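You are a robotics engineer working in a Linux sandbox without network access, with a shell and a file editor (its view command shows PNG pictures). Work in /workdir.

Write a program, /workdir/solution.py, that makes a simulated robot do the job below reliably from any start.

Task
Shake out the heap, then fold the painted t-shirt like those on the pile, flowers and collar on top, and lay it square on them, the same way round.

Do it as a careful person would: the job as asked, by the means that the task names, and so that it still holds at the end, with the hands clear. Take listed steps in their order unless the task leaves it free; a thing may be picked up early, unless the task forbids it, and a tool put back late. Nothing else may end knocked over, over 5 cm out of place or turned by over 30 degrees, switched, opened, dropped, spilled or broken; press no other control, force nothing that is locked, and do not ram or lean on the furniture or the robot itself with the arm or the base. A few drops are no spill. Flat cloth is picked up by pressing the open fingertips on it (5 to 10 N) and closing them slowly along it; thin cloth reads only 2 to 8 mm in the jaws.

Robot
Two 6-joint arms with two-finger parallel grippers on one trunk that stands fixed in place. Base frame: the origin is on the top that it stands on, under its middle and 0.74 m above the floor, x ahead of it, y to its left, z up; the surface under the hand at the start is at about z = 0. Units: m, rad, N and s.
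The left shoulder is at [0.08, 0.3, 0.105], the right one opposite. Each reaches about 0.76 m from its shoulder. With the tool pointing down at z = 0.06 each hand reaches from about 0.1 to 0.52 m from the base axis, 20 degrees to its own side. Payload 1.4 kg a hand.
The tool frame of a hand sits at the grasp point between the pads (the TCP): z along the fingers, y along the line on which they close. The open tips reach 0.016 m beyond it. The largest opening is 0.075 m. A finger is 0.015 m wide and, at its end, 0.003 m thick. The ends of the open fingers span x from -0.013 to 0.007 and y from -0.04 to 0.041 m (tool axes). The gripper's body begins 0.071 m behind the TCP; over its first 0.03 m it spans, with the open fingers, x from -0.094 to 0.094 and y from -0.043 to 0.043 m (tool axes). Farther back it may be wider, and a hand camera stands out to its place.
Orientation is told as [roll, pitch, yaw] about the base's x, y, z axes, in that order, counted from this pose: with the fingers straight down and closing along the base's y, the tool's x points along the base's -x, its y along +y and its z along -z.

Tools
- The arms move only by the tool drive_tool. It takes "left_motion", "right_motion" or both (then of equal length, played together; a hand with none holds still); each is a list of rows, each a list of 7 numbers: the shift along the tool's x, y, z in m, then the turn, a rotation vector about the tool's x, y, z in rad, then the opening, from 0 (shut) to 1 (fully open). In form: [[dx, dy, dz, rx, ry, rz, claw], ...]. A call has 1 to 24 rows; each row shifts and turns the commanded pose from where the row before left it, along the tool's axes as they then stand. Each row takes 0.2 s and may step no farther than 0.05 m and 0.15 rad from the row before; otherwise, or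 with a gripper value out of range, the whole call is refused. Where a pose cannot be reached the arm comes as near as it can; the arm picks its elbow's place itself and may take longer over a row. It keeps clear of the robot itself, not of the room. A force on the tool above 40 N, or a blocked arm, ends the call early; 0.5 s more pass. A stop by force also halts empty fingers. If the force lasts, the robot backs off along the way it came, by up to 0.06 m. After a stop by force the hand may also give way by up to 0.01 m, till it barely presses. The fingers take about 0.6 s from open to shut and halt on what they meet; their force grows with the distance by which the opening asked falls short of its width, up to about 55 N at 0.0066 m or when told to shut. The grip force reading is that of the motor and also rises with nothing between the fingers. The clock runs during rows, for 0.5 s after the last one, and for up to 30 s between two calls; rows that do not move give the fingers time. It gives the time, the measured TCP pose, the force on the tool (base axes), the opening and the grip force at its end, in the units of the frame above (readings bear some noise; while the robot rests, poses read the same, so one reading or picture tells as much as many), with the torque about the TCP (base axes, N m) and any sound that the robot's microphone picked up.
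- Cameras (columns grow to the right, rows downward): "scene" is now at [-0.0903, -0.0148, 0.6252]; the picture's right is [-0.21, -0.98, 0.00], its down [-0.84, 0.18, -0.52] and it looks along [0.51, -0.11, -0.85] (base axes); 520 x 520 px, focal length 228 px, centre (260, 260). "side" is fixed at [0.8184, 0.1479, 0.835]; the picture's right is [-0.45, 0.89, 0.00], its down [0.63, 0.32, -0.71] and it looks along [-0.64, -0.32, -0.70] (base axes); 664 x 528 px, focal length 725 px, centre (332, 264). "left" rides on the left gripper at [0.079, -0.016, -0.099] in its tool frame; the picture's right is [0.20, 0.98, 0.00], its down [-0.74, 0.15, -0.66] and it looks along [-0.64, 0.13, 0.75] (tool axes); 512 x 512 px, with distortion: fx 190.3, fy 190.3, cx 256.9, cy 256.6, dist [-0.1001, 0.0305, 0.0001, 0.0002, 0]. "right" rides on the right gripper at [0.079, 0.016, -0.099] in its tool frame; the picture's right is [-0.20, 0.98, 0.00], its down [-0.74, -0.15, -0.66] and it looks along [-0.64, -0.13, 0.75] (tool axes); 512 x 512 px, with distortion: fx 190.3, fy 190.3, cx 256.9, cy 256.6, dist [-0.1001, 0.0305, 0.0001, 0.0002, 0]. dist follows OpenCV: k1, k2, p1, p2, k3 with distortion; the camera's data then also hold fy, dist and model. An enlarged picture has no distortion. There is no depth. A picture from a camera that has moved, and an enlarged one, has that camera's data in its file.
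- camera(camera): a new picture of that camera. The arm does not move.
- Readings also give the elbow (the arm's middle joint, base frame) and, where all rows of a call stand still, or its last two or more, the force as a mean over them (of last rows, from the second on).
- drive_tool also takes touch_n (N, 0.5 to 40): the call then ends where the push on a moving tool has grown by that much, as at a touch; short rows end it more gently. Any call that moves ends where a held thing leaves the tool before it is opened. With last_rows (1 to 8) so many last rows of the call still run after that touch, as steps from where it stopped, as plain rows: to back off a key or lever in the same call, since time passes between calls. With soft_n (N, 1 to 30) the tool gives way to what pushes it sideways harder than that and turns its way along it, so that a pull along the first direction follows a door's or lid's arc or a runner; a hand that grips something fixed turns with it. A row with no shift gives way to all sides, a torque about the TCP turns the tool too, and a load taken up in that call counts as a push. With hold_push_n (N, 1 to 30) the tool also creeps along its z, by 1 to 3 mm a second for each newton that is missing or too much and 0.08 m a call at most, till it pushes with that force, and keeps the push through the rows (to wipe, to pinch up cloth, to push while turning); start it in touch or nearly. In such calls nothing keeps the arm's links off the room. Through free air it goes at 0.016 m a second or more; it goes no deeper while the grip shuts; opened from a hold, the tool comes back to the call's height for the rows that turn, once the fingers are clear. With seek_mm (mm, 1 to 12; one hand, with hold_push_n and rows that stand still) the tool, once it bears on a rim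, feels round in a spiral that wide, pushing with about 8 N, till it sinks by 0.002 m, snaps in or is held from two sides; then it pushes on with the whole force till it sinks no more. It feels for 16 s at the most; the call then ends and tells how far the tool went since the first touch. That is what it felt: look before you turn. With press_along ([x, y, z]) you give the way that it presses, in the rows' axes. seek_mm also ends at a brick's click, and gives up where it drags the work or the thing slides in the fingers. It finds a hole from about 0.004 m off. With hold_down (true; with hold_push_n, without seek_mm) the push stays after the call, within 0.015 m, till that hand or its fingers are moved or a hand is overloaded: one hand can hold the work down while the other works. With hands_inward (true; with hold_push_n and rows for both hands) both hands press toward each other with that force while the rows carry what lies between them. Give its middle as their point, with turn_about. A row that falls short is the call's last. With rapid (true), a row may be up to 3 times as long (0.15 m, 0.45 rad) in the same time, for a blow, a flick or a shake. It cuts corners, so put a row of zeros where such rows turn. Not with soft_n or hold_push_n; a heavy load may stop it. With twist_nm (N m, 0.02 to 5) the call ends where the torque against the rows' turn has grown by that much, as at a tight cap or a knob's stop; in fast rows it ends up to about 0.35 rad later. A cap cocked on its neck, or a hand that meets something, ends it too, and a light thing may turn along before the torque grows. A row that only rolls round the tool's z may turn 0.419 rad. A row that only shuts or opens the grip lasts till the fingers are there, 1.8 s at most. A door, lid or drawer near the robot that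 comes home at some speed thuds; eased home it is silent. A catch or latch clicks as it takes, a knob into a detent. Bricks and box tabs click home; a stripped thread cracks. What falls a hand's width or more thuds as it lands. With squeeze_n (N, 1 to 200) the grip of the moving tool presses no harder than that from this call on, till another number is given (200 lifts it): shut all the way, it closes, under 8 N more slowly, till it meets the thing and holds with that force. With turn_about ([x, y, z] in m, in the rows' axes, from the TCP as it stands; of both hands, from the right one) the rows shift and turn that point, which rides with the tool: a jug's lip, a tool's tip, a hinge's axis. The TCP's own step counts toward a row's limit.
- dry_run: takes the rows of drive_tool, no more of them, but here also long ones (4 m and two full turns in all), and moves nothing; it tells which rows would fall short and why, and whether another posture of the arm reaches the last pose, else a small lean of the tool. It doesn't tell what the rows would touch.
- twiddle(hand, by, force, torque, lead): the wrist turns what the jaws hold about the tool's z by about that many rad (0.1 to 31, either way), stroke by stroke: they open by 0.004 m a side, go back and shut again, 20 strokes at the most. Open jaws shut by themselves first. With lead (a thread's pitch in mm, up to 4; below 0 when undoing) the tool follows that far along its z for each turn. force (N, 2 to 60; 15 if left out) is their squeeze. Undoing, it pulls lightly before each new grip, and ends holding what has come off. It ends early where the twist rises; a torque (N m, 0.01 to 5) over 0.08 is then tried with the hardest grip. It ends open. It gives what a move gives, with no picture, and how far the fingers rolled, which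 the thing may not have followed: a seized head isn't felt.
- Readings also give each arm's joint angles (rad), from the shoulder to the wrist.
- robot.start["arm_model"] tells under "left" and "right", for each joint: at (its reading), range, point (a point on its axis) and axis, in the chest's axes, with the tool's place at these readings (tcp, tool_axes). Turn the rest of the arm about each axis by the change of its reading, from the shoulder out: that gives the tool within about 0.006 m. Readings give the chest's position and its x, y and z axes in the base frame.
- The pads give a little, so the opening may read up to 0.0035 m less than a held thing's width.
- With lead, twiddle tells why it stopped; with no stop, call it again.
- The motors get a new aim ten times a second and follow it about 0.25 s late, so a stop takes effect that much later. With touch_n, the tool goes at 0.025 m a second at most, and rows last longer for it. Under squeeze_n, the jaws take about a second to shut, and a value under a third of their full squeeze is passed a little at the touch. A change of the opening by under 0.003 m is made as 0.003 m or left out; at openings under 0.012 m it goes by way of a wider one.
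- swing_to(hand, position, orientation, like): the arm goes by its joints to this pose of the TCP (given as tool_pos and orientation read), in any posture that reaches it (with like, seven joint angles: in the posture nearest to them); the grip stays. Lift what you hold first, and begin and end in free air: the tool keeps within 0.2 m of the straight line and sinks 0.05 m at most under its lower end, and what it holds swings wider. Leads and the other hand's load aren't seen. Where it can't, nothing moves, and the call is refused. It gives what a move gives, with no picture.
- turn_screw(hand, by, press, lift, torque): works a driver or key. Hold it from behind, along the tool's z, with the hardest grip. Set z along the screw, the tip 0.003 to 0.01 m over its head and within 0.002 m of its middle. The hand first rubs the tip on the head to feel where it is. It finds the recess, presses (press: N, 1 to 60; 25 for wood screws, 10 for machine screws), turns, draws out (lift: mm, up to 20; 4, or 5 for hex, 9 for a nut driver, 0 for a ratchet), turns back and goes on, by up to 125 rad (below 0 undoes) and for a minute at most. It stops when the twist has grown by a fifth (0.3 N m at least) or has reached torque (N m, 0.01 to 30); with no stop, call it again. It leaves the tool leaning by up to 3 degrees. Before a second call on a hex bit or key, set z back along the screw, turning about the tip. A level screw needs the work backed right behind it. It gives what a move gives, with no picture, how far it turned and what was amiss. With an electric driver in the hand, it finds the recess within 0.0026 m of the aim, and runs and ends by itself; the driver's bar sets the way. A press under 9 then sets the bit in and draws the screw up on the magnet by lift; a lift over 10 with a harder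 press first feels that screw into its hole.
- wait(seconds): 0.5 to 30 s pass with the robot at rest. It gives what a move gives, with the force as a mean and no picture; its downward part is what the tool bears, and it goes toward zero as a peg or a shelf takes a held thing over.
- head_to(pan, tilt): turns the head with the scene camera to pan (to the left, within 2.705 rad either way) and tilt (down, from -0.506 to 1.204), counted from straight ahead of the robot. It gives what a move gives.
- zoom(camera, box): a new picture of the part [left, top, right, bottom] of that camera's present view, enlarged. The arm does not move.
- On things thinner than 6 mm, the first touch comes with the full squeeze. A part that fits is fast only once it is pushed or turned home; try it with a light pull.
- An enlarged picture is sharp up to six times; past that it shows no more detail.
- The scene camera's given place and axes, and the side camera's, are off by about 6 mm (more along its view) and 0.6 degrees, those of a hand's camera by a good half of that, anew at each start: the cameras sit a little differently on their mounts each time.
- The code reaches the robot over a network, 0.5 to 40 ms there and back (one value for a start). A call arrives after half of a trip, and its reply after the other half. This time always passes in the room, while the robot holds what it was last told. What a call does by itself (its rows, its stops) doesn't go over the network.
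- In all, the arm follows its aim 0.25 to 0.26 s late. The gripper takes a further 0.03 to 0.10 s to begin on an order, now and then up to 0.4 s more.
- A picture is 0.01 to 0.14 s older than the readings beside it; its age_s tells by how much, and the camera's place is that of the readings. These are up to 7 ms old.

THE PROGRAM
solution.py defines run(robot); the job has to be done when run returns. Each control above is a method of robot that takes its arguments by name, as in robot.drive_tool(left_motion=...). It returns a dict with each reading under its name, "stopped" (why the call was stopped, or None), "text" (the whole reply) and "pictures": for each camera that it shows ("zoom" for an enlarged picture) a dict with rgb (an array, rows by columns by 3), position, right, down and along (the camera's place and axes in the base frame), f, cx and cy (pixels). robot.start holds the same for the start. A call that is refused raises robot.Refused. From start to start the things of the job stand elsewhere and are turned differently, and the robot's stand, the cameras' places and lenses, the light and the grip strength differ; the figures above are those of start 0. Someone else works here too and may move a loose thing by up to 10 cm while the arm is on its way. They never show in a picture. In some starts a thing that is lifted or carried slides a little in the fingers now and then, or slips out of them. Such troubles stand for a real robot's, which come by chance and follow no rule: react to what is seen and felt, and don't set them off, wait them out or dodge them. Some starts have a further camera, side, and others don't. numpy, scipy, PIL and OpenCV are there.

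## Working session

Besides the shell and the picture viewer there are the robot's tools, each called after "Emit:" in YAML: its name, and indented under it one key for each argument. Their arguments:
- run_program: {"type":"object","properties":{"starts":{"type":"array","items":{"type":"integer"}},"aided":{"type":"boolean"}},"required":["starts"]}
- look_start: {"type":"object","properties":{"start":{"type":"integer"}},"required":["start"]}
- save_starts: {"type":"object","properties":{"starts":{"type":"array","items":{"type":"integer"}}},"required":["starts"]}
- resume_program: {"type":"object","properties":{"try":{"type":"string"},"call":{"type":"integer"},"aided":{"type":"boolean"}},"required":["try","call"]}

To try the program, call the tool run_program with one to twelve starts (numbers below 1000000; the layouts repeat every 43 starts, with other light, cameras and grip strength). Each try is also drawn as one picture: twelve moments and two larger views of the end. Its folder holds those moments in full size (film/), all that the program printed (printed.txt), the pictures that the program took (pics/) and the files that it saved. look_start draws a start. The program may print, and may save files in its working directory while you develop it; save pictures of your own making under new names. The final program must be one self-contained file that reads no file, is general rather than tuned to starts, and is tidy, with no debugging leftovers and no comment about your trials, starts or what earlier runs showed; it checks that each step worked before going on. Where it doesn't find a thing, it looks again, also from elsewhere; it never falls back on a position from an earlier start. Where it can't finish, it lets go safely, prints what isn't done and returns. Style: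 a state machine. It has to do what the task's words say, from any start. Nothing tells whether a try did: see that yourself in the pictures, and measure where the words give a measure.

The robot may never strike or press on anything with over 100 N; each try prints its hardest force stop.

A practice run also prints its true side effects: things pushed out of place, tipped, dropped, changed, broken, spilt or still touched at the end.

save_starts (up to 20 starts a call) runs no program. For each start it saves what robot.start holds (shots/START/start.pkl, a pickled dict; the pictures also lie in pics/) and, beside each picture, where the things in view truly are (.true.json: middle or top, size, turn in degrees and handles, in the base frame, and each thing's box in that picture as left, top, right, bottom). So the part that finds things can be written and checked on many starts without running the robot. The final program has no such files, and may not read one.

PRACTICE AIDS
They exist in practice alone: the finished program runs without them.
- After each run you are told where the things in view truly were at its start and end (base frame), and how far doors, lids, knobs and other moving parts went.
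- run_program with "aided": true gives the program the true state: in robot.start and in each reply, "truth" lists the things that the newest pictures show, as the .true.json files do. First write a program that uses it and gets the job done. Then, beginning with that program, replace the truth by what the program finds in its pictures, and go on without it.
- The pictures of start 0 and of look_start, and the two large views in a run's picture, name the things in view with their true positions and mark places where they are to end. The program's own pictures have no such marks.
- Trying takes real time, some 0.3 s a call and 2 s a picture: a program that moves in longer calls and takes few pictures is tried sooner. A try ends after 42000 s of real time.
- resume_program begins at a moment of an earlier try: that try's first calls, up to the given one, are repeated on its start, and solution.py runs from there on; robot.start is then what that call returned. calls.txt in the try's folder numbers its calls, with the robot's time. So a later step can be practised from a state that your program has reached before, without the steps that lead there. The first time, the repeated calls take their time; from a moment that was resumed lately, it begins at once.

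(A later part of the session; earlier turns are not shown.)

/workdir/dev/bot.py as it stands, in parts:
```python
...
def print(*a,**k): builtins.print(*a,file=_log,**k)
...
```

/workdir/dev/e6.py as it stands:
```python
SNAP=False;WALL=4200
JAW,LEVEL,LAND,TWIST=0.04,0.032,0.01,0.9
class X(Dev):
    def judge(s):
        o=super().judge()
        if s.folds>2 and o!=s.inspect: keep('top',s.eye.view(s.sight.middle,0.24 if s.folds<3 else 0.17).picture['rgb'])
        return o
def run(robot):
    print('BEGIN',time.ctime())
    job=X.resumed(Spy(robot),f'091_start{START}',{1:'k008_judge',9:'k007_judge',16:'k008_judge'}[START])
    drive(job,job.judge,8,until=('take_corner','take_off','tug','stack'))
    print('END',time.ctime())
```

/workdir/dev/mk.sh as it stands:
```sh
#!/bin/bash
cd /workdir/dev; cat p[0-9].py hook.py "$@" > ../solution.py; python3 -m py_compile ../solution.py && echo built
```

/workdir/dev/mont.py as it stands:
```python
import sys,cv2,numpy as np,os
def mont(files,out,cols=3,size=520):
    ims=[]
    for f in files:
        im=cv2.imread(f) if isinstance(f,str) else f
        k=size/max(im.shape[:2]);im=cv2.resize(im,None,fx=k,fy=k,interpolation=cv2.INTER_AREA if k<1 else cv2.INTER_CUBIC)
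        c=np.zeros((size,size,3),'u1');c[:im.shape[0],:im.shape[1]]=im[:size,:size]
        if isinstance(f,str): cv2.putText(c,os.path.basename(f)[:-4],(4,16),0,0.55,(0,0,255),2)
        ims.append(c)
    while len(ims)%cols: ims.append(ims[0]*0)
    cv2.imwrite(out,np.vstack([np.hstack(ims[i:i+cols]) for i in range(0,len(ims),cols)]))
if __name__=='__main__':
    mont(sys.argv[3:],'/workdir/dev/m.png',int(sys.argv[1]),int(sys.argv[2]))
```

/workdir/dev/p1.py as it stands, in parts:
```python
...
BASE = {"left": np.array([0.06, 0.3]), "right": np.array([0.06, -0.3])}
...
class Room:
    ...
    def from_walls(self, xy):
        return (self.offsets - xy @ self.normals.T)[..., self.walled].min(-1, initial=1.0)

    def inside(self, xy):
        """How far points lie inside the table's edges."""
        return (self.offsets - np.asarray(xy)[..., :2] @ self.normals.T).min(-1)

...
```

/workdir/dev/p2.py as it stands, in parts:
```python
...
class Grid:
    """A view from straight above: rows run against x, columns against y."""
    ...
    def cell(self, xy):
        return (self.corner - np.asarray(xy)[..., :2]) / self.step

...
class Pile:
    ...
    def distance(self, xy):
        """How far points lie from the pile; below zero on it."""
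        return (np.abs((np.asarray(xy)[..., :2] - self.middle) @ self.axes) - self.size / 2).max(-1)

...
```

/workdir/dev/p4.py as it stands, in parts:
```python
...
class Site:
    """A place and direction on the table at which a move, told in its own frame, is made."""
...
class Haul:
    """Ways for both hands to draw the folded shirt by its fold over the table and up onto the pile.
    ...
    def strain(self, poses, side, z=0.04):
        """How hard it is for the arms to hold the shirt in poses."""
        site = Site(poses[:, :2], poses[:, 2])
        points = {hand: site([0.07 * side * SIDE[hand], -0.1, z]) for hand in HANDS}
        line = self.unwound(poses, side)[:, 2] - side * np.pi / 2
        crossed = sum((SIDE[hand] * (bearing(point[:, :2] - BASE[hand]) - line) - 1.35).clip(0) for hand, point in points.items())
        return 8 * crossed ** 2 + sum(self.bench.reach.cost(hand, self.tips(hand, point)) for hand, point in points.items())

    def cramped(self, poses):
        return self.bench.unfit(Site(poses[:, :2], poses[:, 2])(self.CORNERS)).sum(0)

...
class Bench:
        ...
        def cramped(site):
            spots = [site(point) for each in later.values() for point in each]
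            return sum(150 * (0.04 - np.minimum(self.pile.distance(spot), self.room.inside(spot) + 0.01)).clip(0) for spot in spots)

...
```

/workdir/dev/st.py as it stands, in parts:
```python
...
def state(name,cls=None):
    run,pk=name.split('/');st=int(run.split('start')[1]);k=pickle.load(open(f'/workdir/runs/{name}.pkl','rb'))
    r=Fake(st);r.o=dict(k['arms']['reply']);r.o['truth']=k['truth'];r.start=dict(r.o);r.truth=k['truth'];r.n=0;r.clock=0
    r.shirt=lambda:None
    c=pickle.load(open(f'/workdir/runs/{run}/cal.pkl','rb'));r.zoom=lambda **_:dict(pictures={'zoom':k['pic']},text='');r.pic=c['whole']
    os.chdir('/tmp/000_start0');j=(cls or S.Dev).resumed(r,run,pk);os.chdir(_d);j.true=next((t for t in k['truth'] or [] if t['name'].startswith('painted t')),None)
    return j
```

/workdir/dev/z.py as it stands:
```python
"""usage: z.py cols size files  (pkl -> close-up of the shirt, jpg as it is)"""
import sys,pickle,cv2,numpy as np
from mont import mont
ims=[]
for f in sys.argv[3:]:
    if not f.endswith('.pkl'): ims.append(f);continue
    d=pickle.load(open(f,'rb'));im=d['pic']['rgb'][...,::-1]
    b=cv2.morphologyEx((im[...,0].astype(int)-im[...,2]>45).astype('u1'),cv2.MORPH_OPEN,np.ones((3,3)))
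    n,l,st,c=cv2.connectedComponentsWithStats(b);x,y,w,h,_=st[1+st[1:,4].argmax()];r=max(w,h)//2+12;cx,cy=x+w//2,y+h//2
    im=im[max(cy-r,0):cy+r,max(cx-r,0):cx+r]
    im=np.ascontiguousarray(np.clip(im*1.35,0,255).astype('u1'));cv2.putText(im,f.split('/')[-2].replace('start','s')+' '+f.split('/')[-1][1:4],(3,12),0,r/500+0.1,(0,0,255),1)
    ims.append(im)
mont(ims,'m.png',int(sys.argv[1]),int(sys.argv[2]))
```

```bash
cd /workdir/dev && cat p1.py; sed -n 262,316p p3.py
```

```text
"""Shake out a t-shirt, fold it like those on the pile and lay it on them."""
from collections import namedtuple
from contextlib import suppress

import cv2
import numpy as np
from scipy import ndimage
from scipy.optimize import least_squares
from scipy.spatial.distance import cdist
from scipy.spatial.transform import Rotation

HANDS = ("left", "right")
OTHER = {"left": "right", "right": "left"}
SIDE = {"left": 1.0, "right": -1.0}
UP = np.array([0.0, 0.0, 1.0])


class Setback(Exception):
    """A step did not work; the state machine looks again and decides anew."""


# ---------------------------------------------------------------- geometry

def unit(v):
    return np.asarray(v, float) / max(np.linalg.norm(v), 1e-9)


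def norm(v):
    return np.linalg.norm(v, axis=-1)


def across(v):
    return np.stack([-v[..., 1], v[..., 0]], -1)


def heading(angle):
    return np.stack([np.cos(angle), np.sin(angle)], -1)


def bearing(v):
    return np.arctan2(v[..., 1], v[..., 0])


def spun(v, angle):
    return v * np.cos(angle)[..., None] + across(v) * np.sin(angle)[..., None]


def wrap(angle):
    return (angle + np.pi) % (2 * np.pi) - np.pi


def at(xy, z):
    xy = np.asarray(xy, float)
    return np.stack(np.broadcast_arrays(xy[..., 0], xy[..., 1], z), -1)


def turn(axis, angle):
    """Rotation matrices about the x (0), y (1) or z (2) axis."""
    angle = np.asarray(angle, float)
    i, j = (axis + 1) % 3, (axis + 2) % 3
    m = np.zeros(angle.shape + (3, 3))
    m[..., axis, axis] = 1
    m[..., i, i] = m[..., j, j] = np.cos(angle)
    m[..., j, i] = np.sin(angle)
    m[..., i, j] = -np.sin(angle)
    return m


def rotvec(start, end):
    return Rotation.from_matrix(start.T @ end).as_rotvec()


# -------------------------------------------------------------- kinematics
# Poses are those of the point between the fingertips.

DOWN = np.diag([-1.0, 1.0, -1.0])
BASE = {"left": np.array([0.06, 0.3]), "right": np.array([0.06, -0.3])}
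SHOULDER = (0.02, 0.105)
UPPER_ARM, FOREARM, FOREARM_BEND, WRIST = 0.264, 0.2522, 0.2402, 0.074
TIP = np.array([0.002, 0.0, 0.016])
WRIST_TO_TIP = np.array([0.044, 0.0, 0.1663]) + TIP
JOINT_LOW = np.array([-2.5, -1.536, 0.5, -1.536, -1.536, -2.059])
JOINT_HIGH = np.array([2.5, 2.059, 3.054, 1.536, 1.536, 2.059])
STIFFNESS = np.array([80.0, 80.0, 80.0, 10.0, 10.0, 10.0])
OPENING = 0.075


def inverse(hand, point, axes):
    """Joint angles for one pose or a stack of them; a straight elbow if too far."""
    wrist = point - axes @ WRIST_TO_TIP
    dx, dy = wrist[..., 0] - BASE[hand][0], wrist[..., 1] - BASE[hand][1]
    swing = np.arctan2(dy, dx)
    m = turn(2, -swing) @ axes
    pitch = (np.arctan2(m[..., 0, 2], m[..., 2, 2]) + 1.2) % (2 * np.pi) - 1.2
    out = np.hypot(dx, dy) - SHOULDER[0] - WRIST * np.sin(pitch)
    up = wrist[..., 2] - SHOULDER[1] - WRIST * np.cos(pitch)
    bend = np.arccos(np.clip((out ** 2 + up ** 2 - UPPER_ARM ** 2 - FOREARM ** 2)
                             / (2 * UPPER_ARM * FOREARM), -1, 1))
    shoulder = np.arctan2(out, up) - np.arctan2(FOREARM * np.sin(bend), UPPER_ARM + FOREARM * np.cos(bend))
    elbow = bend + FOREARM_BEND
    return np.stack([swing, shoulder, elbow, pitch - shoulder - elbow,
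                     -np.arcsin(np.clip(m[..., 1, 2], -1, 1)),
                     np.arctan2(m[..., 1, 0], m[..., 1, 1])], -1)


# Balls wrap each arm from foot to wrist and then the hand: motor, plate, camera stalk, camera, fingers and tips.
HAND = np.array([(-0.046, 0.0, -0.135, 0.036), *[(x, y, -0.092, 0.028) for x in (-0.075, -0.018) for y in (-0.025, 0.025)],
                 (0.035, -0.011, -0.128, 0.016), (0.085, -0.017, -0.125, 0.019), (-0.017, 0.0, -0.056, 0.037), (0.0, 0.0, -0.006, 0.012)])
BALLS = np.r_[0.095, 0.046, 0.035, 0.065, 0.05, 0.05, 0.04, 0.05, 0.038, 0.04, HAND[:, 3]]
# The robot keeps its elbows a little farther from the other arm than from anything else.
BERTHS = BALLS + np.pad([0.006, 0.012], (3, len(BALLS) - 5))
# The camera's pole and the plates that the arms stand on.
TRUNK = np.array([(0.0, 0.0, 0.02, 0.085), (-0.01, 0.0, 0.08, 0.065), (-0.025, 0.0, 0.16, 0.055), (-0.04, 0.0, 0.24, 0.04),
                  (-0.055, 0.0, 0.32, 0.035), (0.065, 0.225, 0.0, 0.07), (0.065, -0.225, 0.0, 0.07)])


def forward(hand, q):
    """Fingertip point, tool axes and the middles of the balls that wrap the arm from foot to tip."""
    swing = q[..., 0]

    def link(length, angle):
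        return length * np.stack([np.sin(angle) * np.cos(swing), np.sin(angle) * np.sin(swing), np.cos(angle)], -1)

    fore = q[..., 1] + q[..., 2]
    pitch = fore + q[..., 3]
    axes = turn(2, swing) @ turn(1, pitch) @ turn(0, q[..., 4]) @ turn(2, q[..., 5])
    shoulder = at(BASE[hand], SHOULDER[1]) + link(SHOULDER[0], np.pi / 2 + 0 * swing)
    elbow = shoulder + link(UPPER_ARM, q[..., 1])
    hump = elbow + link(0.04, fore - np.pi / 2)
    end = elbow + link(FOREARM, fore - FOREARM_BEND)
    wrist = end + link(WRIST, pitch)
    tip = wrist + axes @ WRIST_TO_TIP
    balls = [at(BASE[hand], 0.02) + 0 * tip, shoulder, (2 * shoulder + elbow) / 3, (shoulder + 2 * elbow) / 3,
             hump, (2 * hump + end) / 3, (hump + 2 * end) / 3, end, wrist, wrist + link(0.06, pitch - np.pi / 2)]
    return tip, axes, np.concatenate([np.stack(balls, -2), tip[..., None, :] + HAND[:, :3] * [1, SIDE[hand], 1] @ axes.swapaxes(-1, -2)], -2)


def gap(these, their_radii, those, radii):
    """The least gap between two sets of balls."""
    squares = (these ** 2).sum(-1)[..., None] + (those ** 2).sum(-1)[..., None, :] - 2 * these @ those.swapaxes(-1, -2)
    return (np.sqrt(np.abs(squares)) - (their_radii[:, None] + radii)).min((-1, -2))


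def apart(left, right):
    """The least gap between the two arms in these poses."""
    balls = [forward(hand, inverse(hand, *pose))[2] for hand, pose in zip(HANDS, (left, right))]
    return gap(balls[0], BERTHS, balls[1], BERTHS)


def crowding(left, right):
    """Zero where the two arms keep well clear of each other, else a measure of how near they come."""
    return 1.5 * (0.026 - apart(left, right)).clip(0)


class Room:
    """The table top as four edges, and the walls that stand along some of them."""
    SHELF_DEPTH, SHELF_HEIGHT = 0.115, 0.435

    def __init__(self, normals, offsets, walled):
        self.normals, self.offsets, self.walled = normals, offsets, walled
        self.hemmed_in = {hand: self.from_walls(BASE[hand]) < 0.25 for hand in HANDS}
        self.pile = None

    def from_walls(self, xy):
        return (self.offsets - xy @ self.normals.T)[..., self.walled].min(-1, initial=1.0)

    def inside(self, xy):
        """How far points lie inside the table's edges."""
        return (self.offsets - np.asarray(xy)[..., :2] @ self.normals.T).min(-1)

    def clearance(self, balls):
        """The least gap between the arm and a wall, or a shelf that the wall may carry."""
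        apart = self.offsets[self.walled] - balls[..., 4:, :2] @ self.normals[self.walled].T
        beside, below = apart - self.SHELF_DEPTH, self.SHELF_HEIGHT - balls[..., 4:, 2:]
        shelf = np.where((beside > 0) & (below > 0), np.hypot(beside, below), np.maximum(beside, below))
        return (np.minimum(apart - 0.02, shelf) - BALLS[4:, None]).min((-1, -2), initial=1.0)

    def fault(self, hand, point, axes):
        """Zero where the arm can take a pose in safety, else a measure of what is amiss."""
        q = inverse(hand, point, axes)
        tip, _, balls = forward(hand, q)
        limits = np.maximum(JOINT_LOW + 0.05 - q, q - JOINT_HIGH + 0.05).clip(0).sum(-1)
        limits += self.hemmed_in[hand] * (-q[..., 1]).clip(0)
        low = (BALLS[4:-1] - 0.005 + np.minimum(point[..., 2:], 0) - balls[..., 4:-1, 2]).clip(0).max(-1)
        if self.pile:
            low += (BALLS[7:-2] - self.pile.clearance(balls[..., 7:-2, :])).clip(0).max(-1)
        own = np.minimum(gap(balls[..., 7:, :], BALLS[7:], balls[..., :4, :], BALLS[:4]) - 0.02,
                         gap(balls[..., 4:, :], BALLS[4:], TRUNK[:, :3], TRUNK[:, 3]) - 0.005)
        outward = point[..., :2] - BASE[hand]
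        folded = (0.07 - ((balls[..., 8, :2] - BASE[hand]) * outward).sum(-1) / (norm(outward) + 1e-6)).clip(0)
        return (folded + 0.3 * limits + (norm(tip - point) - 1e-4).clip(0) + low
                + 2 * (0.02 - self.clearance(balls)).clip(0) + (-own).clip(0) + (0.13 - norm(outward)).clip(0))

    def lean(self, hand, point, angles):
        """The attitude leant in or out as little as lets the arm reach the point, and the fault left."""
        angles = np.clip(angles, [-1.2, -1.3, -1.9], [2.2, 1.3, 1.9])
        if self.fault(hand, point, tool_axes(hand, point, angles)) == 0:
            return angles, 0.0
        options = np.tile(angles, (90, 1))
        options[:, 0] = np.linspace(-0.8, 2.0, 90)
        faults = self.fault(hand, point, tool_axes(hand, point, options))
        best = np.argmin(faults * 200 + np.abs(options[:, 0] - angles[0]))
        return options[best], faults[best]

    def lean_along(self, hand, points, angles):
        """The attitudes along a way, leant smoothly in or out where reach and walls demand it."""
        if self.fault(hand, points, tool_axes(hand, points, angles))[1:].max() < 1e-3:
            return angles
        leans = np.arange(-20, 21) * 0.04
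        options = angles[:, None] + leans[:, None] * [1, 0, 0]
        costs = 200 * self.fault(hand, points[:, None], tool_axes(hand, points[:, None], options)) + np.abs(leans)
        costs[0, leans != 0] = np.inf
        costs[-1] *= 20
        change = np.abs(leans[:, None] - leans)
        change = np.where(change < 0.13, 10 * change ** 2, np.inf)
        for i in range(1, len(costs)):
            costs[i] += (costs[i - 1] + change).min(1)
        picks = [costs[-1].argmin()]
        for row in costs[-2::-1]:
            picks.append((row + change[picks[-1]]).argmin())
        return options[np.arange(len(points)), picks[::-1]]


def tool_axes(hand, point, angles):
    """Tool axes from an attitude: outward tilt, sideways tilt and roll in the arm's own plane."""
    angles = np.asarray(angles, float)
    return (turn(2, bearing(np.asarray(point)[..., :2] - BASE[hand])) @ turn(1, np.pi - angles[..., 0])
            @ turn(0, angles[..., 1]) @ turn(2, angles[..., 2]))


def attitude(hand, point, axes):
    m = turn(2, -bearing(np.asarray(point)[..., :2] - BASE[hand])) @ axes
    return np.stack([np.arctan2(m[..., 0, 2], -m[..., 2, 2]), -np.arcsin(np.clip(m[..., 1, 2], -1, 1)),
                     np.arctan2(m[..., 1, 0], m[..., 1, 1])], -1)


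class Reach:
    """A table of how hard it is for each hand to bring its fingertips to a point."""
    LOW, STEP, SHAPE = np.array([-0.06, -0.57, 0.0]), np.array([0.025, 0.025, 0.06]), (33, 47, 12)

    def __init__(self, room):
        points = self.LOW + self.STEP * np.moveaxis(np.indices(self.SHAPE), 0, -1)
        self.costs = {}
        for hand in HANDS:
            costs = np.full(self.SHAPE, 10.0)
            for tilt in np.arange(-0.64, 1.9, 0.08):
                axes = tool_axes(hand, points, [tilt, 0, 0])
                awkward = 1.5 * (abs(tilt) - 0.3 - 4 * points[..., 2]).clip(0)
                hopeful = (costs > awkward) & (inverse(hand, points, axes)[..., 3] < JOINT_HIGH[3])
                faults = room.fault(hand, points[hopeful], axes[hopeful])
                costs[hopeful] = np.minimum(costs[hopeful], awkward[hopeful] + 100 * faults)
            self.costs[hand] = costs

    def cost(self, hand, points):
        cells = np.moveaxis((points - self.LOW) / self.STEP, -1, 0)
        return ndimage.map_coordinates(self.costs[hand], cells.reshape(3, -1), order=1, cval=10).reshape(cells.shape[1:])
            values = misfits(free + 0.01 * np.eye(len(free) + 1, len(free), -1))
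            return (values[1:] - values[0]).T / 0.01

        fit = least_squares(lambda free: misfits(free[None])[0], rough[1:].ravel() + 0.003, slopes, max_nfev=25, ftol=1e-3)
        return [{hand: (ways[hand][i], tool_axes(hand, ways[hand][i], angles), None) for hand, angles in zip(HANDS, pair)}
                for i, pair in enumerate(fit.x.reshape(-1, 2, 3), 1)], 2 * fit.cost

    def made_up(self, legs):
        """The legs with their goals shifted by as much as the hands now trail together, and as each sags."""
        lags = {hand: np.clip(self.aim(hand)[0] - self.pose(hand)[0], -0.02, [0.02, 0.02, 0.03]) for hand in legs[0][-1]}
        trailing = np.mean(list(lags.values()), 0)
        return [(*pace, {hand: (point + at(trailing, lags[hand][2]), *rest) for hand, (point, *rest) in goals.items()}) for *pace, goals in legs]

    def detour(self, goals):
        """Legs by which the hands get round each other and the room, if growing random trees from both ends finds any."""
        poses = [{hand: self.aim(hand) for hand in HANDS}, {hand: goals.get(hand, self.aim(hand))[:2] for hand in HANDS}]
        ends = np.array([[np.r_[point, self.room.lean(hand, point, attitude(hand, point, axes))[0]]
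                          for hand, (point, axes) in each.items()] for each in poses])
        scale, moving = np.array([1.0, 1.0, 1.0, 0.2, 0.2, 0.12]), np.array([[hand in goals] for hand in HANDS])

        def faults(states):
            pair = [(each[:, :3], tool_axes(hand, each[:, :3], each[:, 3:])) for hand, each in zip(HANDS, states.swapaxes(0, 1))]
            floor = (ends[:, None, :, 2] + 0.4 * (norm(states[..., :2] - ends[:, None, :, :2]) - 0.03).clip(0)).min(0).clip(None, 0.07)
            return sum(map(self.room.fault, HANDS, *zip(*pair))) + crowding(*pair) + (floor - states[..., 2]).clip(0).sum(-1)

        def advance(here, there):
            states = np.linspace(here, there, 2 + int(norm((there - here) * scale).max() / 0.015))
            grace = (1.3 - norm((states - ends[:, None]) * scale).max(-1) / 0.15).clip(0, 1)
            good = np.argmax(np.r_[faults(states) > 0.002 + end_faults @ grace, True])
            return states[good - 1 if good == len(states) else max(good - 2, 0)]

        def grow(tree, target):
            path = min(tree, key=lambda path: np.square((path[-1] - target) * scale).sum())
            tree.append([*path, advance(path[-1], target)])
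            return tree[-1][-1]

        end_faults, trees, dice = faults(ends), [[[end]] for end in ends], self.dice
        for count in range(500):
            target = ends[0] + dice.uniform(-0.3, 1.3, (2, 1)).clip(0, 1) * (ends[1] - ends[0])
            target += moving * dice.uniform(0, 0.14, (2, 1)) * dice.normal(size=(2, 6)) / scale
            reached = grow(trees[count % 2], target)
            if np.allclose(grow(trees[1 - count % 2], reached), reached):
                path = trees[0][-1] + trees[1][-1][-2::-1]
                while len(path) > 1:
                    path = next((path[i:] for i in range(len(path) - 1, 1, -1) if np.allclose(advance(path[0], path[i]), path[i])), path[1:])
                    yield leg(0.06, **{hand: (state[:3], tool_axes(hand, state[:3], state[3:]), goals[hand][2])
                                       for hand, state in zip(HANDS, path[0]) if hand in goals})
                return

    def travel(self, **goals):
        """Go through free air to goals, from above where there is room; a way that the robot has balked at is tried last."""
        ends = [point for hand in goals for point in (goals[hand][0], self.aim(hand)[0])]
        height = 0.12 if self.room.pile and self.room.pile.distance(ends).min() < 0.02 else 0.09
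        lifts = {hand: (at(self.aim(hand)[0], height), None, None) for hand in goals if self.aim(hand)[0][2] < height - 0.02}
        overs = {hand: (at(point, max(height, point[2])), *rest) for hand, (point, *rest) in goals.items()}
```

```bash
cd /workdir/dev && R=../runs; python3 z.py 4 450 $R/091_start9/k008_top.jpg $R/091_start9/k010_top.jpg $R/091_start9/k013_inspect.jpg $R/093_start9/k003_top.jpg $R/091_start16/k009_top.jpg $R/091_start16/k011_top.jpg $R/091_start16/k012_inspect.jpg $R/092_start1/k003_top.jpg
```

```text
(no output)
```

View /workdir/dev/m.png

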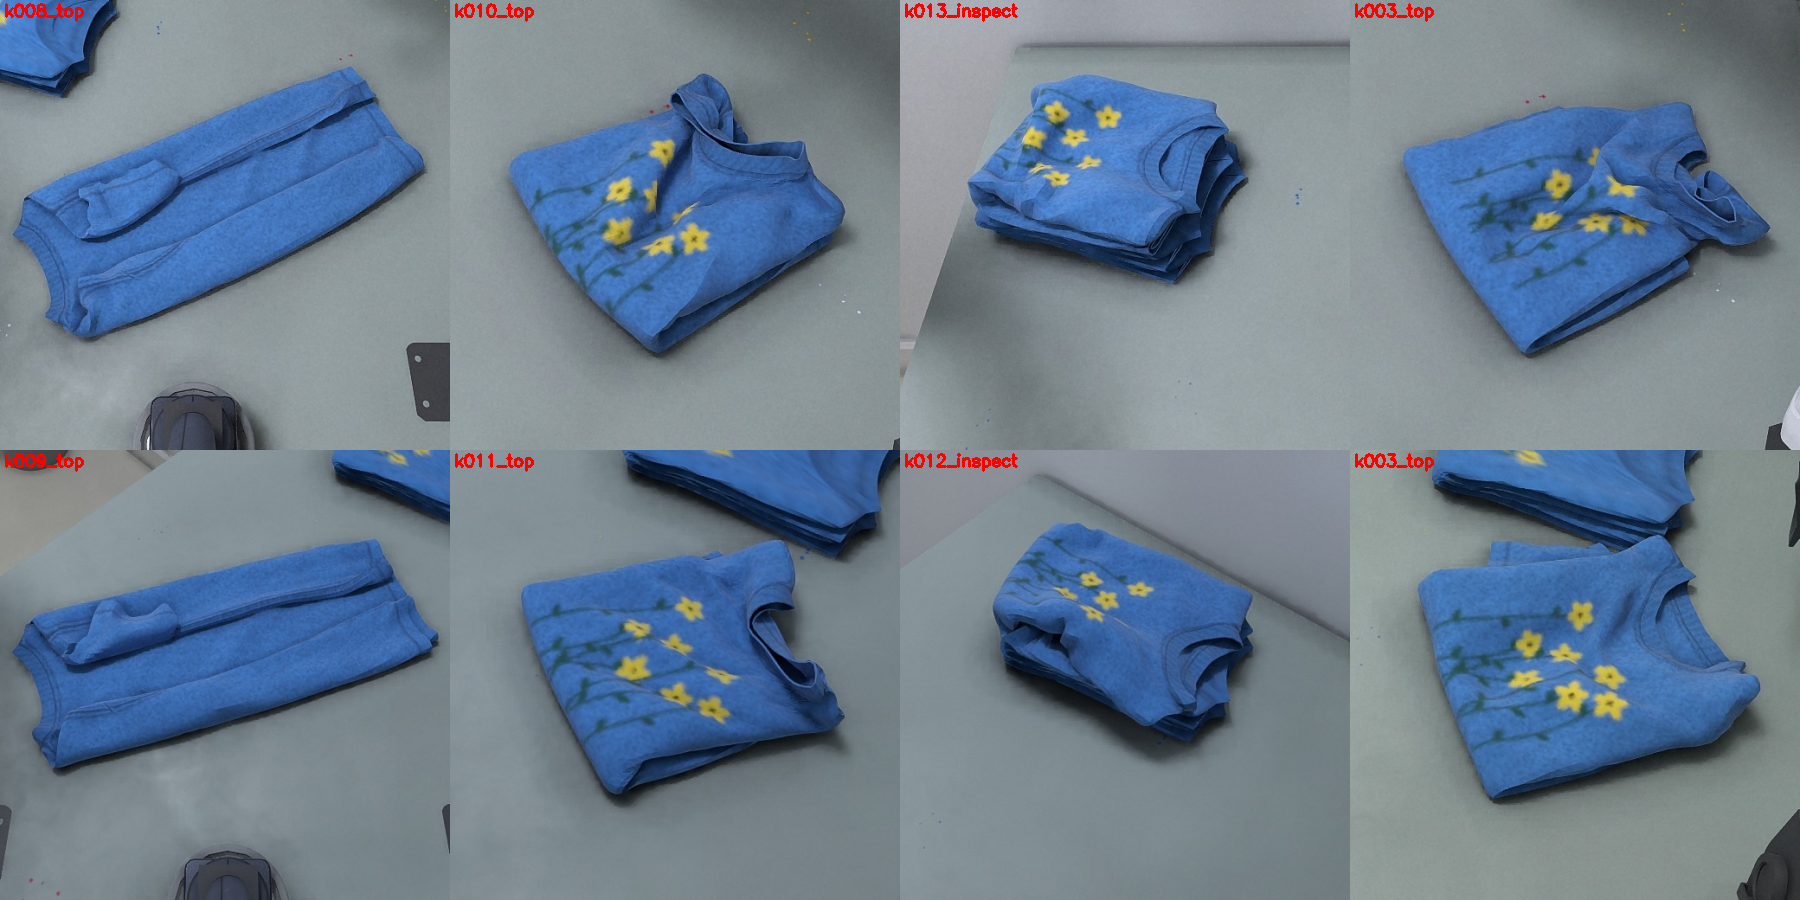

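```bash
cd /workdir/runs && for d in $(ls -d 0*_start* | sed 's/_start.*//' | uniq); do echo "$d: $(cat ${d}_start*/log.txt 2>/dev/null | grep '^STATE' | awk '{print $2}' | sort -u | tr '\n' ' ')"; done | awk 'NF>1' | tail -60; ls ../dev | head -150; ls ..
```

```text
024: recover stack 
026: inspect stack 
029: fold_half recover stack 
030: fold_half inspect stack 
031: fold_half fold_side judge recover 
032: fold_half judge recover 
033: inspect stack 
034: fold_half fold_side judge recover spread 
035: fold_half fold_side judge 
036: fold_half judge 
037: fold_half judge 
038: fold_half fold_side judge spread 
039: inspect judge stack 
040: fold_half inspect judge 
041: fold_half judge 
042: fold_half judge 
043: fold_half judge 
044: fold_half judge 
045: fold_half judge 
046: fold_half judge 
047: judge stack 
048: inspect judge stack 
049: inspect judge stack 
050: inspect judge stack 
051: inspect judge stack 
052: inspect judge stack 
053: inspect judge stack 
054: fold_half fold_side inspect judge lay_across recover rehang shake_out spread stack survey 
055: judge spread 
056: judge spread 
057: judge spread 
058: judge spread 
059: judge recover spread 
060: fold_half fold_side inspect judge lay_across recover rehang shake_out spread stack survey 
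061: fold_half judge 
062: inspect judge stack 
063: fold_half fold_side judge 
064: fold_half fold_side judge 
065: fold_half fold_side judge 
066: fold_half judge 
067: fold_half judge 
068: fold_half judge 
069: inspect judge stack 
070: inspect judge stack 
071: inspect judge stack 
078: fold_half fold_side inspect judge stack 
079: fold_half fold_side inspect judge stack 
080: fold_half fold_side inspect judge stack 
081: fold_half fold_side inspect judge stack 
082: fold_half fold_side judge 
083: fold_half fold_side inspect judge stack 
084: fold_half fold_side inspect judge stack 
085: fold_half fold_side inspect judge stack 
086: fold_half fold_side inspect judge stack 
087: fold_half fold_side judge 
088: fold_half fold_side inspect judge lay_across recover rehang shake_out spread stack survey take_corner take_off 
089: fold_half fold_side inspect judge lay_across recover rehang shake_out spread stack survey take_corner take_off 
091: fold_half fold_side inspect judge lay_across recover rehang shake_out spread stack survey take_corner take_off tug 
092: fold_half judge 
093: fold_half judge 
a.txt
b.txt
bot.py
e1.py
e2.py
e3.py
e4.py
e5.py
e6.py
fake.py
film.py
fk.sh
fr.py
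hook.py
jm.sh
ju.py
k000_relief.pkl
kin.py
last2.sh
lg.sh
lib.py
lib0.py
log.txt
m.png
m1.png
m2.png
mk.sh
mont.py
old_p3.txt
old_p3b.txt
old_p4.txt
old_p4b.txt
old_p4c.txt
old_p5_A.txt
old_p5_A2.txt
old_p5_A3.txt
old_p5_C.txt
old_p5b.txt
old_p5c.txt
ortho.py
osheet0.png
osheet1.png
osheet2.png
p1.py
p2.py
p3.py
p4.py
p5.py
r.py
rect.py
rows.py
sheet.py
sheet0.png
sheet1.png
sheet2.png
sm.sh
st.py
sub.py
t1.py
t10.py
t11.py
t12.py
t13.py
t14.py
t15.py
t16.py
t17.py
t18.py
t19.py
t2.py
t20.py
t21.py
t22.py
t23.py
t24.py
t25.py
t26.py
t27.py
t28.py
t29.py
t3.py
t30.py
t31.py
t32.py
t33.py
t34.py
t35.py
t36.py
t37.py
t38.py
t39.py
t4.py
t40.py
t41.py
t42.py
t43.py
t44.py
t45.py
t46.py
t47.py
t5.py
t50.py
t51.py
t52.py
t53.py
t54.py
t55.py
t56.py
t57.py
t58.py
t59.py
t6.py
t60.py
t61.py
t62.py
t7.py
t8.py
t9.py
v.sh
z.py
__pycache__
dev
pics
runs
shots
solution.py
start0
```

```bash
cd /workdir/runs && for d in $(ls -d 0*_start* | sed 's/_start.*//' | uniq); do f=$(ls ${d}_start*/solution.py 2>/dev/null | head -1); [ -n "$f" ] && grep -A1 -E '^    def (fold_half|stack|carry|flip|turn_over|drag|haul|lift_onto)' $f | grep '"""' | sed "s/^ */$d /"; done | awk '{k=$0; sub(/^[0-9]+ /,"",k); if(!(k in s)){s[k]=1; print}}'
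```

```text
013 """Bring held cloth to points in the air, rising early and by a way that the arms can take."""
017 """Fold the hem up to the shoulders."""
017 """Take the folded shirt by its fold and lay it on the pile, turning it onto its back."""
022 """Fold the shoulders down onto the hem, which turns flowers and collar up."""
022 """Take the folded shirt by its shoulders, let it hang, and lay it on the pile."""
029 """Fold the shoulders down to a little beyond the hem."""
029 """Take the folded shirt by its fold, let it hang, and lay it on the pile."""
030 """Fold the hem up to a little short of the shoulders."""
031 """Fold the hem up to a little short of the collar, and pinch the shoulders with it."""
031 """Let the folded shirt hang, and lay it on the pile from the fold to the collar."""
033 """Fold the hem up to a little short of the collar."""
033 """The hands' ways and wished axes to lift the folded shirt, turn it in the air and draw it onto the pile."""
033 """Hang the folded shirt by its shoulders and hem, and lay it on the pile from the fold to the collar."""
038 """Fold the collar down onto the hem."""
042 """Fold the collar down onto the hem, by the two ends of the neckline."""
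052 """Fold the collar down over the hem by the ends of the neckline, so far that it falls open beyond it."""
052 """Draw the folded shirt by the ends of its fold onto the pile, or first to where the hands can change sides."""
078 """Fold the collar down over the hem by the shoulders, with the flaps that lie on them."""
091 """Fold the collar down over the hem by the shoulders, with the flaps that lie on them.
```

```bash
cd /workdir/dev && cat t62.py; cat t39.py; cat t60.py; cat sub.py; ./mk.sh e3.py e6.py; python3 t62.py 2>&1 | tail -40
```

```text
from st import *
import re
for n in sys.argv[1:]:
    j=state(n);h=Haul(j);P=j.pile
    o=(h.climb[:,:2]-P.middle)@P.axes
    log=open(f'/workdir/runs/{n.split("/")[0]}/log.txt').read();log=log[:log.index('STATE inspect')];seg=log[log.rindex('STATE stack'):]
    tips=[[list(map(float,x.split())) for x in re.findall(r'\[([-\d. ]+)\]',l.split('tip')[1])] for l in seg.split('\n') if '[lag' in l]
    print(n,'slant',round(o[0,0]/0.23,2),[((np.array(t)[:,:2]-P.middle)@P.axes*1000).round().astype(int).tolist() for t in tips[-4:-1]])
"""dry-run states from kept looks: t39.py name..."""
from st import *
import traceback
Arms.play=S._play
for n in sys.argv[1:]:
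    j=state(n);print('=====',n);f=j.judge
    try:
        for i in range(3):
            j.state=f.__name__;print('STATE',j.state);f=f()
            if i==0: print('misfit',round(j.lie.misfit*1000,1))
            if f.__name__ in('judge','inspect'): break
    except Setback as e: print('SETBACK',e)
"""draw fold_half pinch points: t60.py name..."""
from st import *
Arms.play=S._play
ims=[]
for n in sys.argv[1:]:
    j=state(n);print('=====',n);j.state='judge';f=j.judge()
    got={}
    def pinch(grips,opening=0.04):
        got.update(grips);got['o']=opening;raise Setback('stop')
    j.pinch=pinch
    try: j.state='fold_half';j.fold_half()
    except Setback as e: print(e)
    o=got.pop('o',0)
    c=j.box.frame([0,0.14,0])
    G=Grid((c[0]-.14,c[0]+.14),(c[1]-.14,c[1]+.14),0.0007)
    im=top_view(j.sight.view.picture,G,0.012,j.eye.error)[0].copy()
    for h,(p,R) in got.items():
        for s in(1,-1):
            q=p[:2]+s*o/2*R[:2,1];w=0.0075*across(R[:2,1])
            cv2.line(im,G.cell(q-w)[::-1].astype(int).tolist(),G.cell(q+w)[::-1].astype(int).tolist(),(255,0,0),2)
        print(h,j.box.frame.own(p),j.box.width,j.box.length)
    ims.append(im)
while len(ims)%4: ims.append(0*ims[0])
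cv2.imwrite('m.png',np.vstack([np.hstack(ims[i:i+4]) for i in range(0,len(ims),4)])[...,::-1])
def sub(f,*pairs):
    s=open(f).read()
    for a,b in zip(pairs[::2],pairs[1::2]):
        assert s.count(a)==1,(f,a,s.count(a));s=s.replace(a,b)
    open(f,'w').write(s)
def cut(f,a,b,new):
    s=open(f).read();i=s.index(a);k=s.index(b,i) if b else len(s)
    open(f,'w').write(s[:i]+new+s[k:])
built
```

```bash
cd /workdir/dev && cat st.py; ls -d ../runs/*/cal.pkl | sed 's/.*runs.//; s/.cal.pkl//' | awk -F_ '{l[$2]=$1} END{for(k in l) print l[k]"_"k}' | sort -t t -k3 -n | tr '\n' ' '; python3 t62.py $(ls ../runs/08[89]*/k*inspect.pkl ../runs/091*/k*inspect.pkl | sed 's/.*runs.//; s/.pkl//' | awk -F/ '!s[$1]++') 2>&1 | tail -20
```

```text
"""Load a kept state into a Job on the stand-in: j=state('059_start0/k005_judge')"""
import sys,os,pickle,numpy as np,builtins
from fake import Fake
os.makedirs('/tmp/000_start0',exist_ok=True);_d=os.getcwd();os.chdir('/tmp/000_start0');sys.path.insert(0,'/workdir')
import solution as S
from solution import *
os.chdir(_d);S.print=print=builtins.print;S.keep=lambda *a:None
def state(name,cls=None):
    run,pk=name.split('/');st=int(run.split('start')[1]);k=pickle.load(open(f'/workdir/runs/{name}.pkl','rb'))
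    r=Fake(st);r.o=dict(k['arms']['reply']);r.o['truth']=k['truth'];r.start=dict(r.o);r.truth=k['truth'];r.n=0;r.clock=0
    r.shirt=lambda:None
    c=pickle.load(open(f'/workdir/runs/{run}/cal.pkl','rb'));r.zoom=lambda **_:dict(pictures={'zoom':k['pic']},text='');r.pic=c['whole']
    os.chdir('/tmp/000_start0');j=(cls or S.Dev).resumed(r,run,pk);os.chdir(_d);j.true=next((t for t in k['truth'] or [] if t['name'].startswith('painted t')),None)
    return j
089_start0 092_start1 089_start2 089_start3 089_start4 091_start5 091_start6 091_start7 091_start8 093_start9 089_start10 089_start11 089_start12 091_start13 089_start14 091_start16 091_start17 089_start18 089_start19 091_start20 089_start21 091_start22 089_start23 091_start24 Traceback (most recent call last):
  File "/workdir/dev/t62.py", line 6, in <module>
    log=open(f'/workdir/runs/{n.split("/")[0]}/log.txt').read();log=log[:log.index('STATE inspect')];seg=log[log.rindex('STATE stack'):]
                                                                                                             ~~~~~~~~~~^^^^^^^^^^^^^^^
ValueError: substring not found
```

```bash
cd /workdir/dev && cat > t63.py <<'E'
"""haul approach per layout"""
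from st import *
import glob
ims=[]
for n in range(33):
    f=sorted(glob.glob(f'/workdir/runs/0[89]*_start{n}/k001_judge.pkl'))
    if not f: continue
    j=state(f[-1].split('runs/')[1][:-4]);h=Haul(j);P=j.pile
    o=(h.climb[:,:2]-P.middle)@P.axes
    print(n,P.middle,round(np.degrees(P.angle))%360,'slant',round(o[0,0]/0.23,2),'yaw',np.round(h.climb[0,2]-P.angle,2),'strain',np.round([h.strain(h.climb,s).round(1) for s in(1,-1)],1).tolist(),'cramped',h.cramped(h.climb[:1]).round(1))
    G=Grid((0,0.9),(-0.62,0.62),0.004);im=np.full(G.shape+(3,),255,'u1');im[j.room.inside(G.xy)<0]=180;im[j.room.from_walls(G.xy)<0]=60;im[P.distance(G.xy)<0]=(255,150,100)
    C=lambda p:np.round(G.cell(p)[...,::-1]).astype('i4')
    for p in h.climb[:3:2]: cv2.polylines(im,[C(Site(p[:2],p[2])([[.09,.115,0],[.09,-.115,0],[-.09,-.115,0],[-.09,.115,0]]))],False,(0,0,255),1)
    for b in BASE.values(): cv2.circle(im,C(b).tolist(),15,(0,0,0),1)
    cv2.putText(im,str(n),(5,20),0,0.7,(0,128,0),2);ims.append(im)
while len(ims)%6: ims.append(0*ims[0])
cv2.imwrite('m.png',np.vstack([np.hstack(ims[i:i+6]) for i in range(0,len(ims),6)]))
E
python3 t63.py
```

```text
0 [ 0.593 -0.31 ] 146 slant 0.5 yaw 0.0 strain [[1.2, 1.2, 1.2, 1.3, 1.8, 1.8, 1.8], [6.6, 6.3, 6.0, 6.1, 6.5, 6.3, 6.4]] cramped [0.]
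1 [ 0.51  -0.231] 154 slant 0.3 yaw 0.0 strain [[0.6, 0.5, 0.5, 0.3, 0.2, 0.2, 0.3], [6.0, 4.9, 3.5, 2.5, 2.1, 1.9, 1.8]] cramped [0.]
2 [0.54  0.138] 163 slant 0.1 yaw 0.0 strain [[0.0, 0.0, 0.2, 0.5, 2.2, 3.1, 3.7], [0.2, 0.1, 0.1, 0.4, 1.6, 2.0, 2.3]] cramped [0.]
3 [0.558 0.184] 143 slant -0.0 yaw 0.0 strain [[0.0, 0.1, 0.2, 0.6, 4.2, 6.0, 6.0], [0.6, 0.8, 1.4, 2.8, 6.7, 8.7, 10.3]] cramped [0.]
4 [0.532 0.202] 192 slant 0.1 yaw 0.0 strain [[0.4, 0.5, 0.6, 1.7, 5.3, 6.0, 6.1], [0.3, 0.2, 0.2, 0.3, 0.6, 0.8, 1.0]] cramped [0.]
5 [0.6   0.162] 188 slant 0.3 yaw 0.0 strain [[0.4, 0.5, 0.6, 1.7, 6.0, 5.9, 6.0], [0.4, 0.4, 0.3, 0.5, 1.1, 1.4, 1.5]] cramped [0.]
6 [0.515 0.154] 206 slant 0.2 yaw 0.0 strain [[0.7, 0.6, 0.5, 0.7, 1.9, 2.1, 2.2], [0.3, 0.3, 0.1, 0.1, 0.2, 0.3, 0.3]] cramped [0.]
7 [ 0.482 -0.227] 107 slant 0.1 yaw 0.0 strain [[0.0, 0.0, 0.1, 0.2, 0.4, 0.5, 0.5], [1.4, 1.7, 2.2, 3.7, 6.7, 7.9, 8.6]] cramped [0.1]
8 [0.559 0.186] 203 slant 0.3 yaw 0.0 strain [[0.7, 0.6, 0.6, 1.7, 5.4, 6.0, 6.0], [0.4, 0.3, 0.3, 0.3, 0.5, 0.6, 0.6]] cramped [0.1]
9 [0.492 0.225] 168 slant 0.0 yaw 0.0 strain [[0.1, 0.1, 0.3, 0.8, 3.8, 6.0, 6.0], [0.0, 0.0, 0.0, 0.6, 2.5, 3.3, 3.7]] cramped [0.]
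10 [0.518 0.138] 207 slant 0.3 yaw 0.0 strain [[0.7, 0.6, 0.5, 0.6, 1.5, 1.7, 1.8], [0.4, 0.2, 0.1, 0.0, 0.2, 0.2, 0.2]] cramped [0.1]
11 [0.371 0.409] 229 slant 0.1 yaw 0.0 strain [[5.9, 5.7, 6.0, 6.1, 6.0, 6.2, 6.4], [0.4, 0.5, 0.5, 0.7, 1.9, 2.1, 2.4]] cramped [0.]
12 [0.571 0.205] 212 slant 0.7 yaw 0.0 strain [[0.9, 0.8, 0.7, 1.7, 6.0, 6.0, 6.1], [0.2, 0.2, 0.1, 0.2, 0.6, 0.6, 0.6]] cramped [0.2]
13 [0.378 0.368] 207 slant 0.1 yaw 0.0 strain [[0.7, 0.8, 1.4, 3.5, 6.2, 6.2, 6.3], [0.1, 0.1, 0.2, 0.6, 2.3, 3.0, 3.6]] cramped [0.]
14 [0.571 0.144] 189 slant 0.2 yaw 0.0 strain [[0.4, 0.4, 0.5, 1.0, 3.7, 5.0, 6.0], [0.5, 0.4, 0.3, 0.4, 0.6, 0.7, 0.7]] cramped [0.]
16 [ 0.54  -0.263] 154 slant 0.5 yaw 0.0 strain [[0.7, 0.6, 0.6, 0.5, 0.6, 0.6, 0.6], [6.1, 6.3, 4.8, 4.6, 5.0, 4.3, 3.8]] cramped [0.]
17 [ 0.487 -0.308] 131 slant 0.2 yaw 0.0 strain [[0.6, 0.6, 0.6, 0.6, 0.9, 0.9, 1.0], [6.0, 6.4, 6.3, 6.2, 6.4, 6.8, 6.7]] cramped [0.]
18 [ 0.614 -0.249] 136 slant 0.3 yaw 0.0 strain [[0.6, 0.6, 0.6, 0.8, 1.9, 2.0, 2.1], [6.2, 6.0, 6.0, 6.6, 6.9, 6.9, 7.1]] cramped [0.]
19 [ 0.521 -0.262] 145 slant 0.3 yaw 0.0 strain [[0.6, 0.5, 0.5, 0.4, 0.5, 0.5, 0.5], [6.1, 6.6, 5.1, 4.6, 4.9, 4.4, 4.4]] cramped [0.]
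20 [ 0.507 -0.161] 126 slant -0.0 yaw 0.0 strain [[0.1, 0.1, 0.1, 0.1, 0.2, 0.3, 0.4], [1.3, 1.4, 1.3, 1.9, 3.1, 3.5, 3.7]] cramped [0.]
21 [0.625 0.218] 184 slant 0.2 yaw 0.0 strain [[0.7, 1.0, 2.0, 6.4, 5.9, 6.0, 6.0], [0.5, 0.6, 0.7, 1.0, 3.4, 4.8, 5.8]] cramped [0.]
22 [0.583 0.157] 160 slant 0.1 yaw 0.0 strain [[0.1, 0.2, 0.3, 0.8, 5.9, 6.1, 6.1], [0.2, 0.2, 0.3, 1.1, 3.4, 4.1, 4.8]] cramped [0.]
23 [ 0.534 -0.18 ] 129 slant 0.2 yaw 0.0 strain [[0.1, 0.1, 0.1, 0.1, 0.4, 0.5, 0.6], [1.1, 1.2, 1.4, 2.2, 3.9, 4.1, 4.4]] cramped [0.]
24 [0.547 0.156] 192 slant 0.2 yaw 0.0 strain [[0.3, 0.4, 0.5, 0.8, 2.8, 3.8, 4.4], [0.4, 0.3, 0.2, 0.2, 0.5, 0.5, 0.6]] cramped [0.]
```

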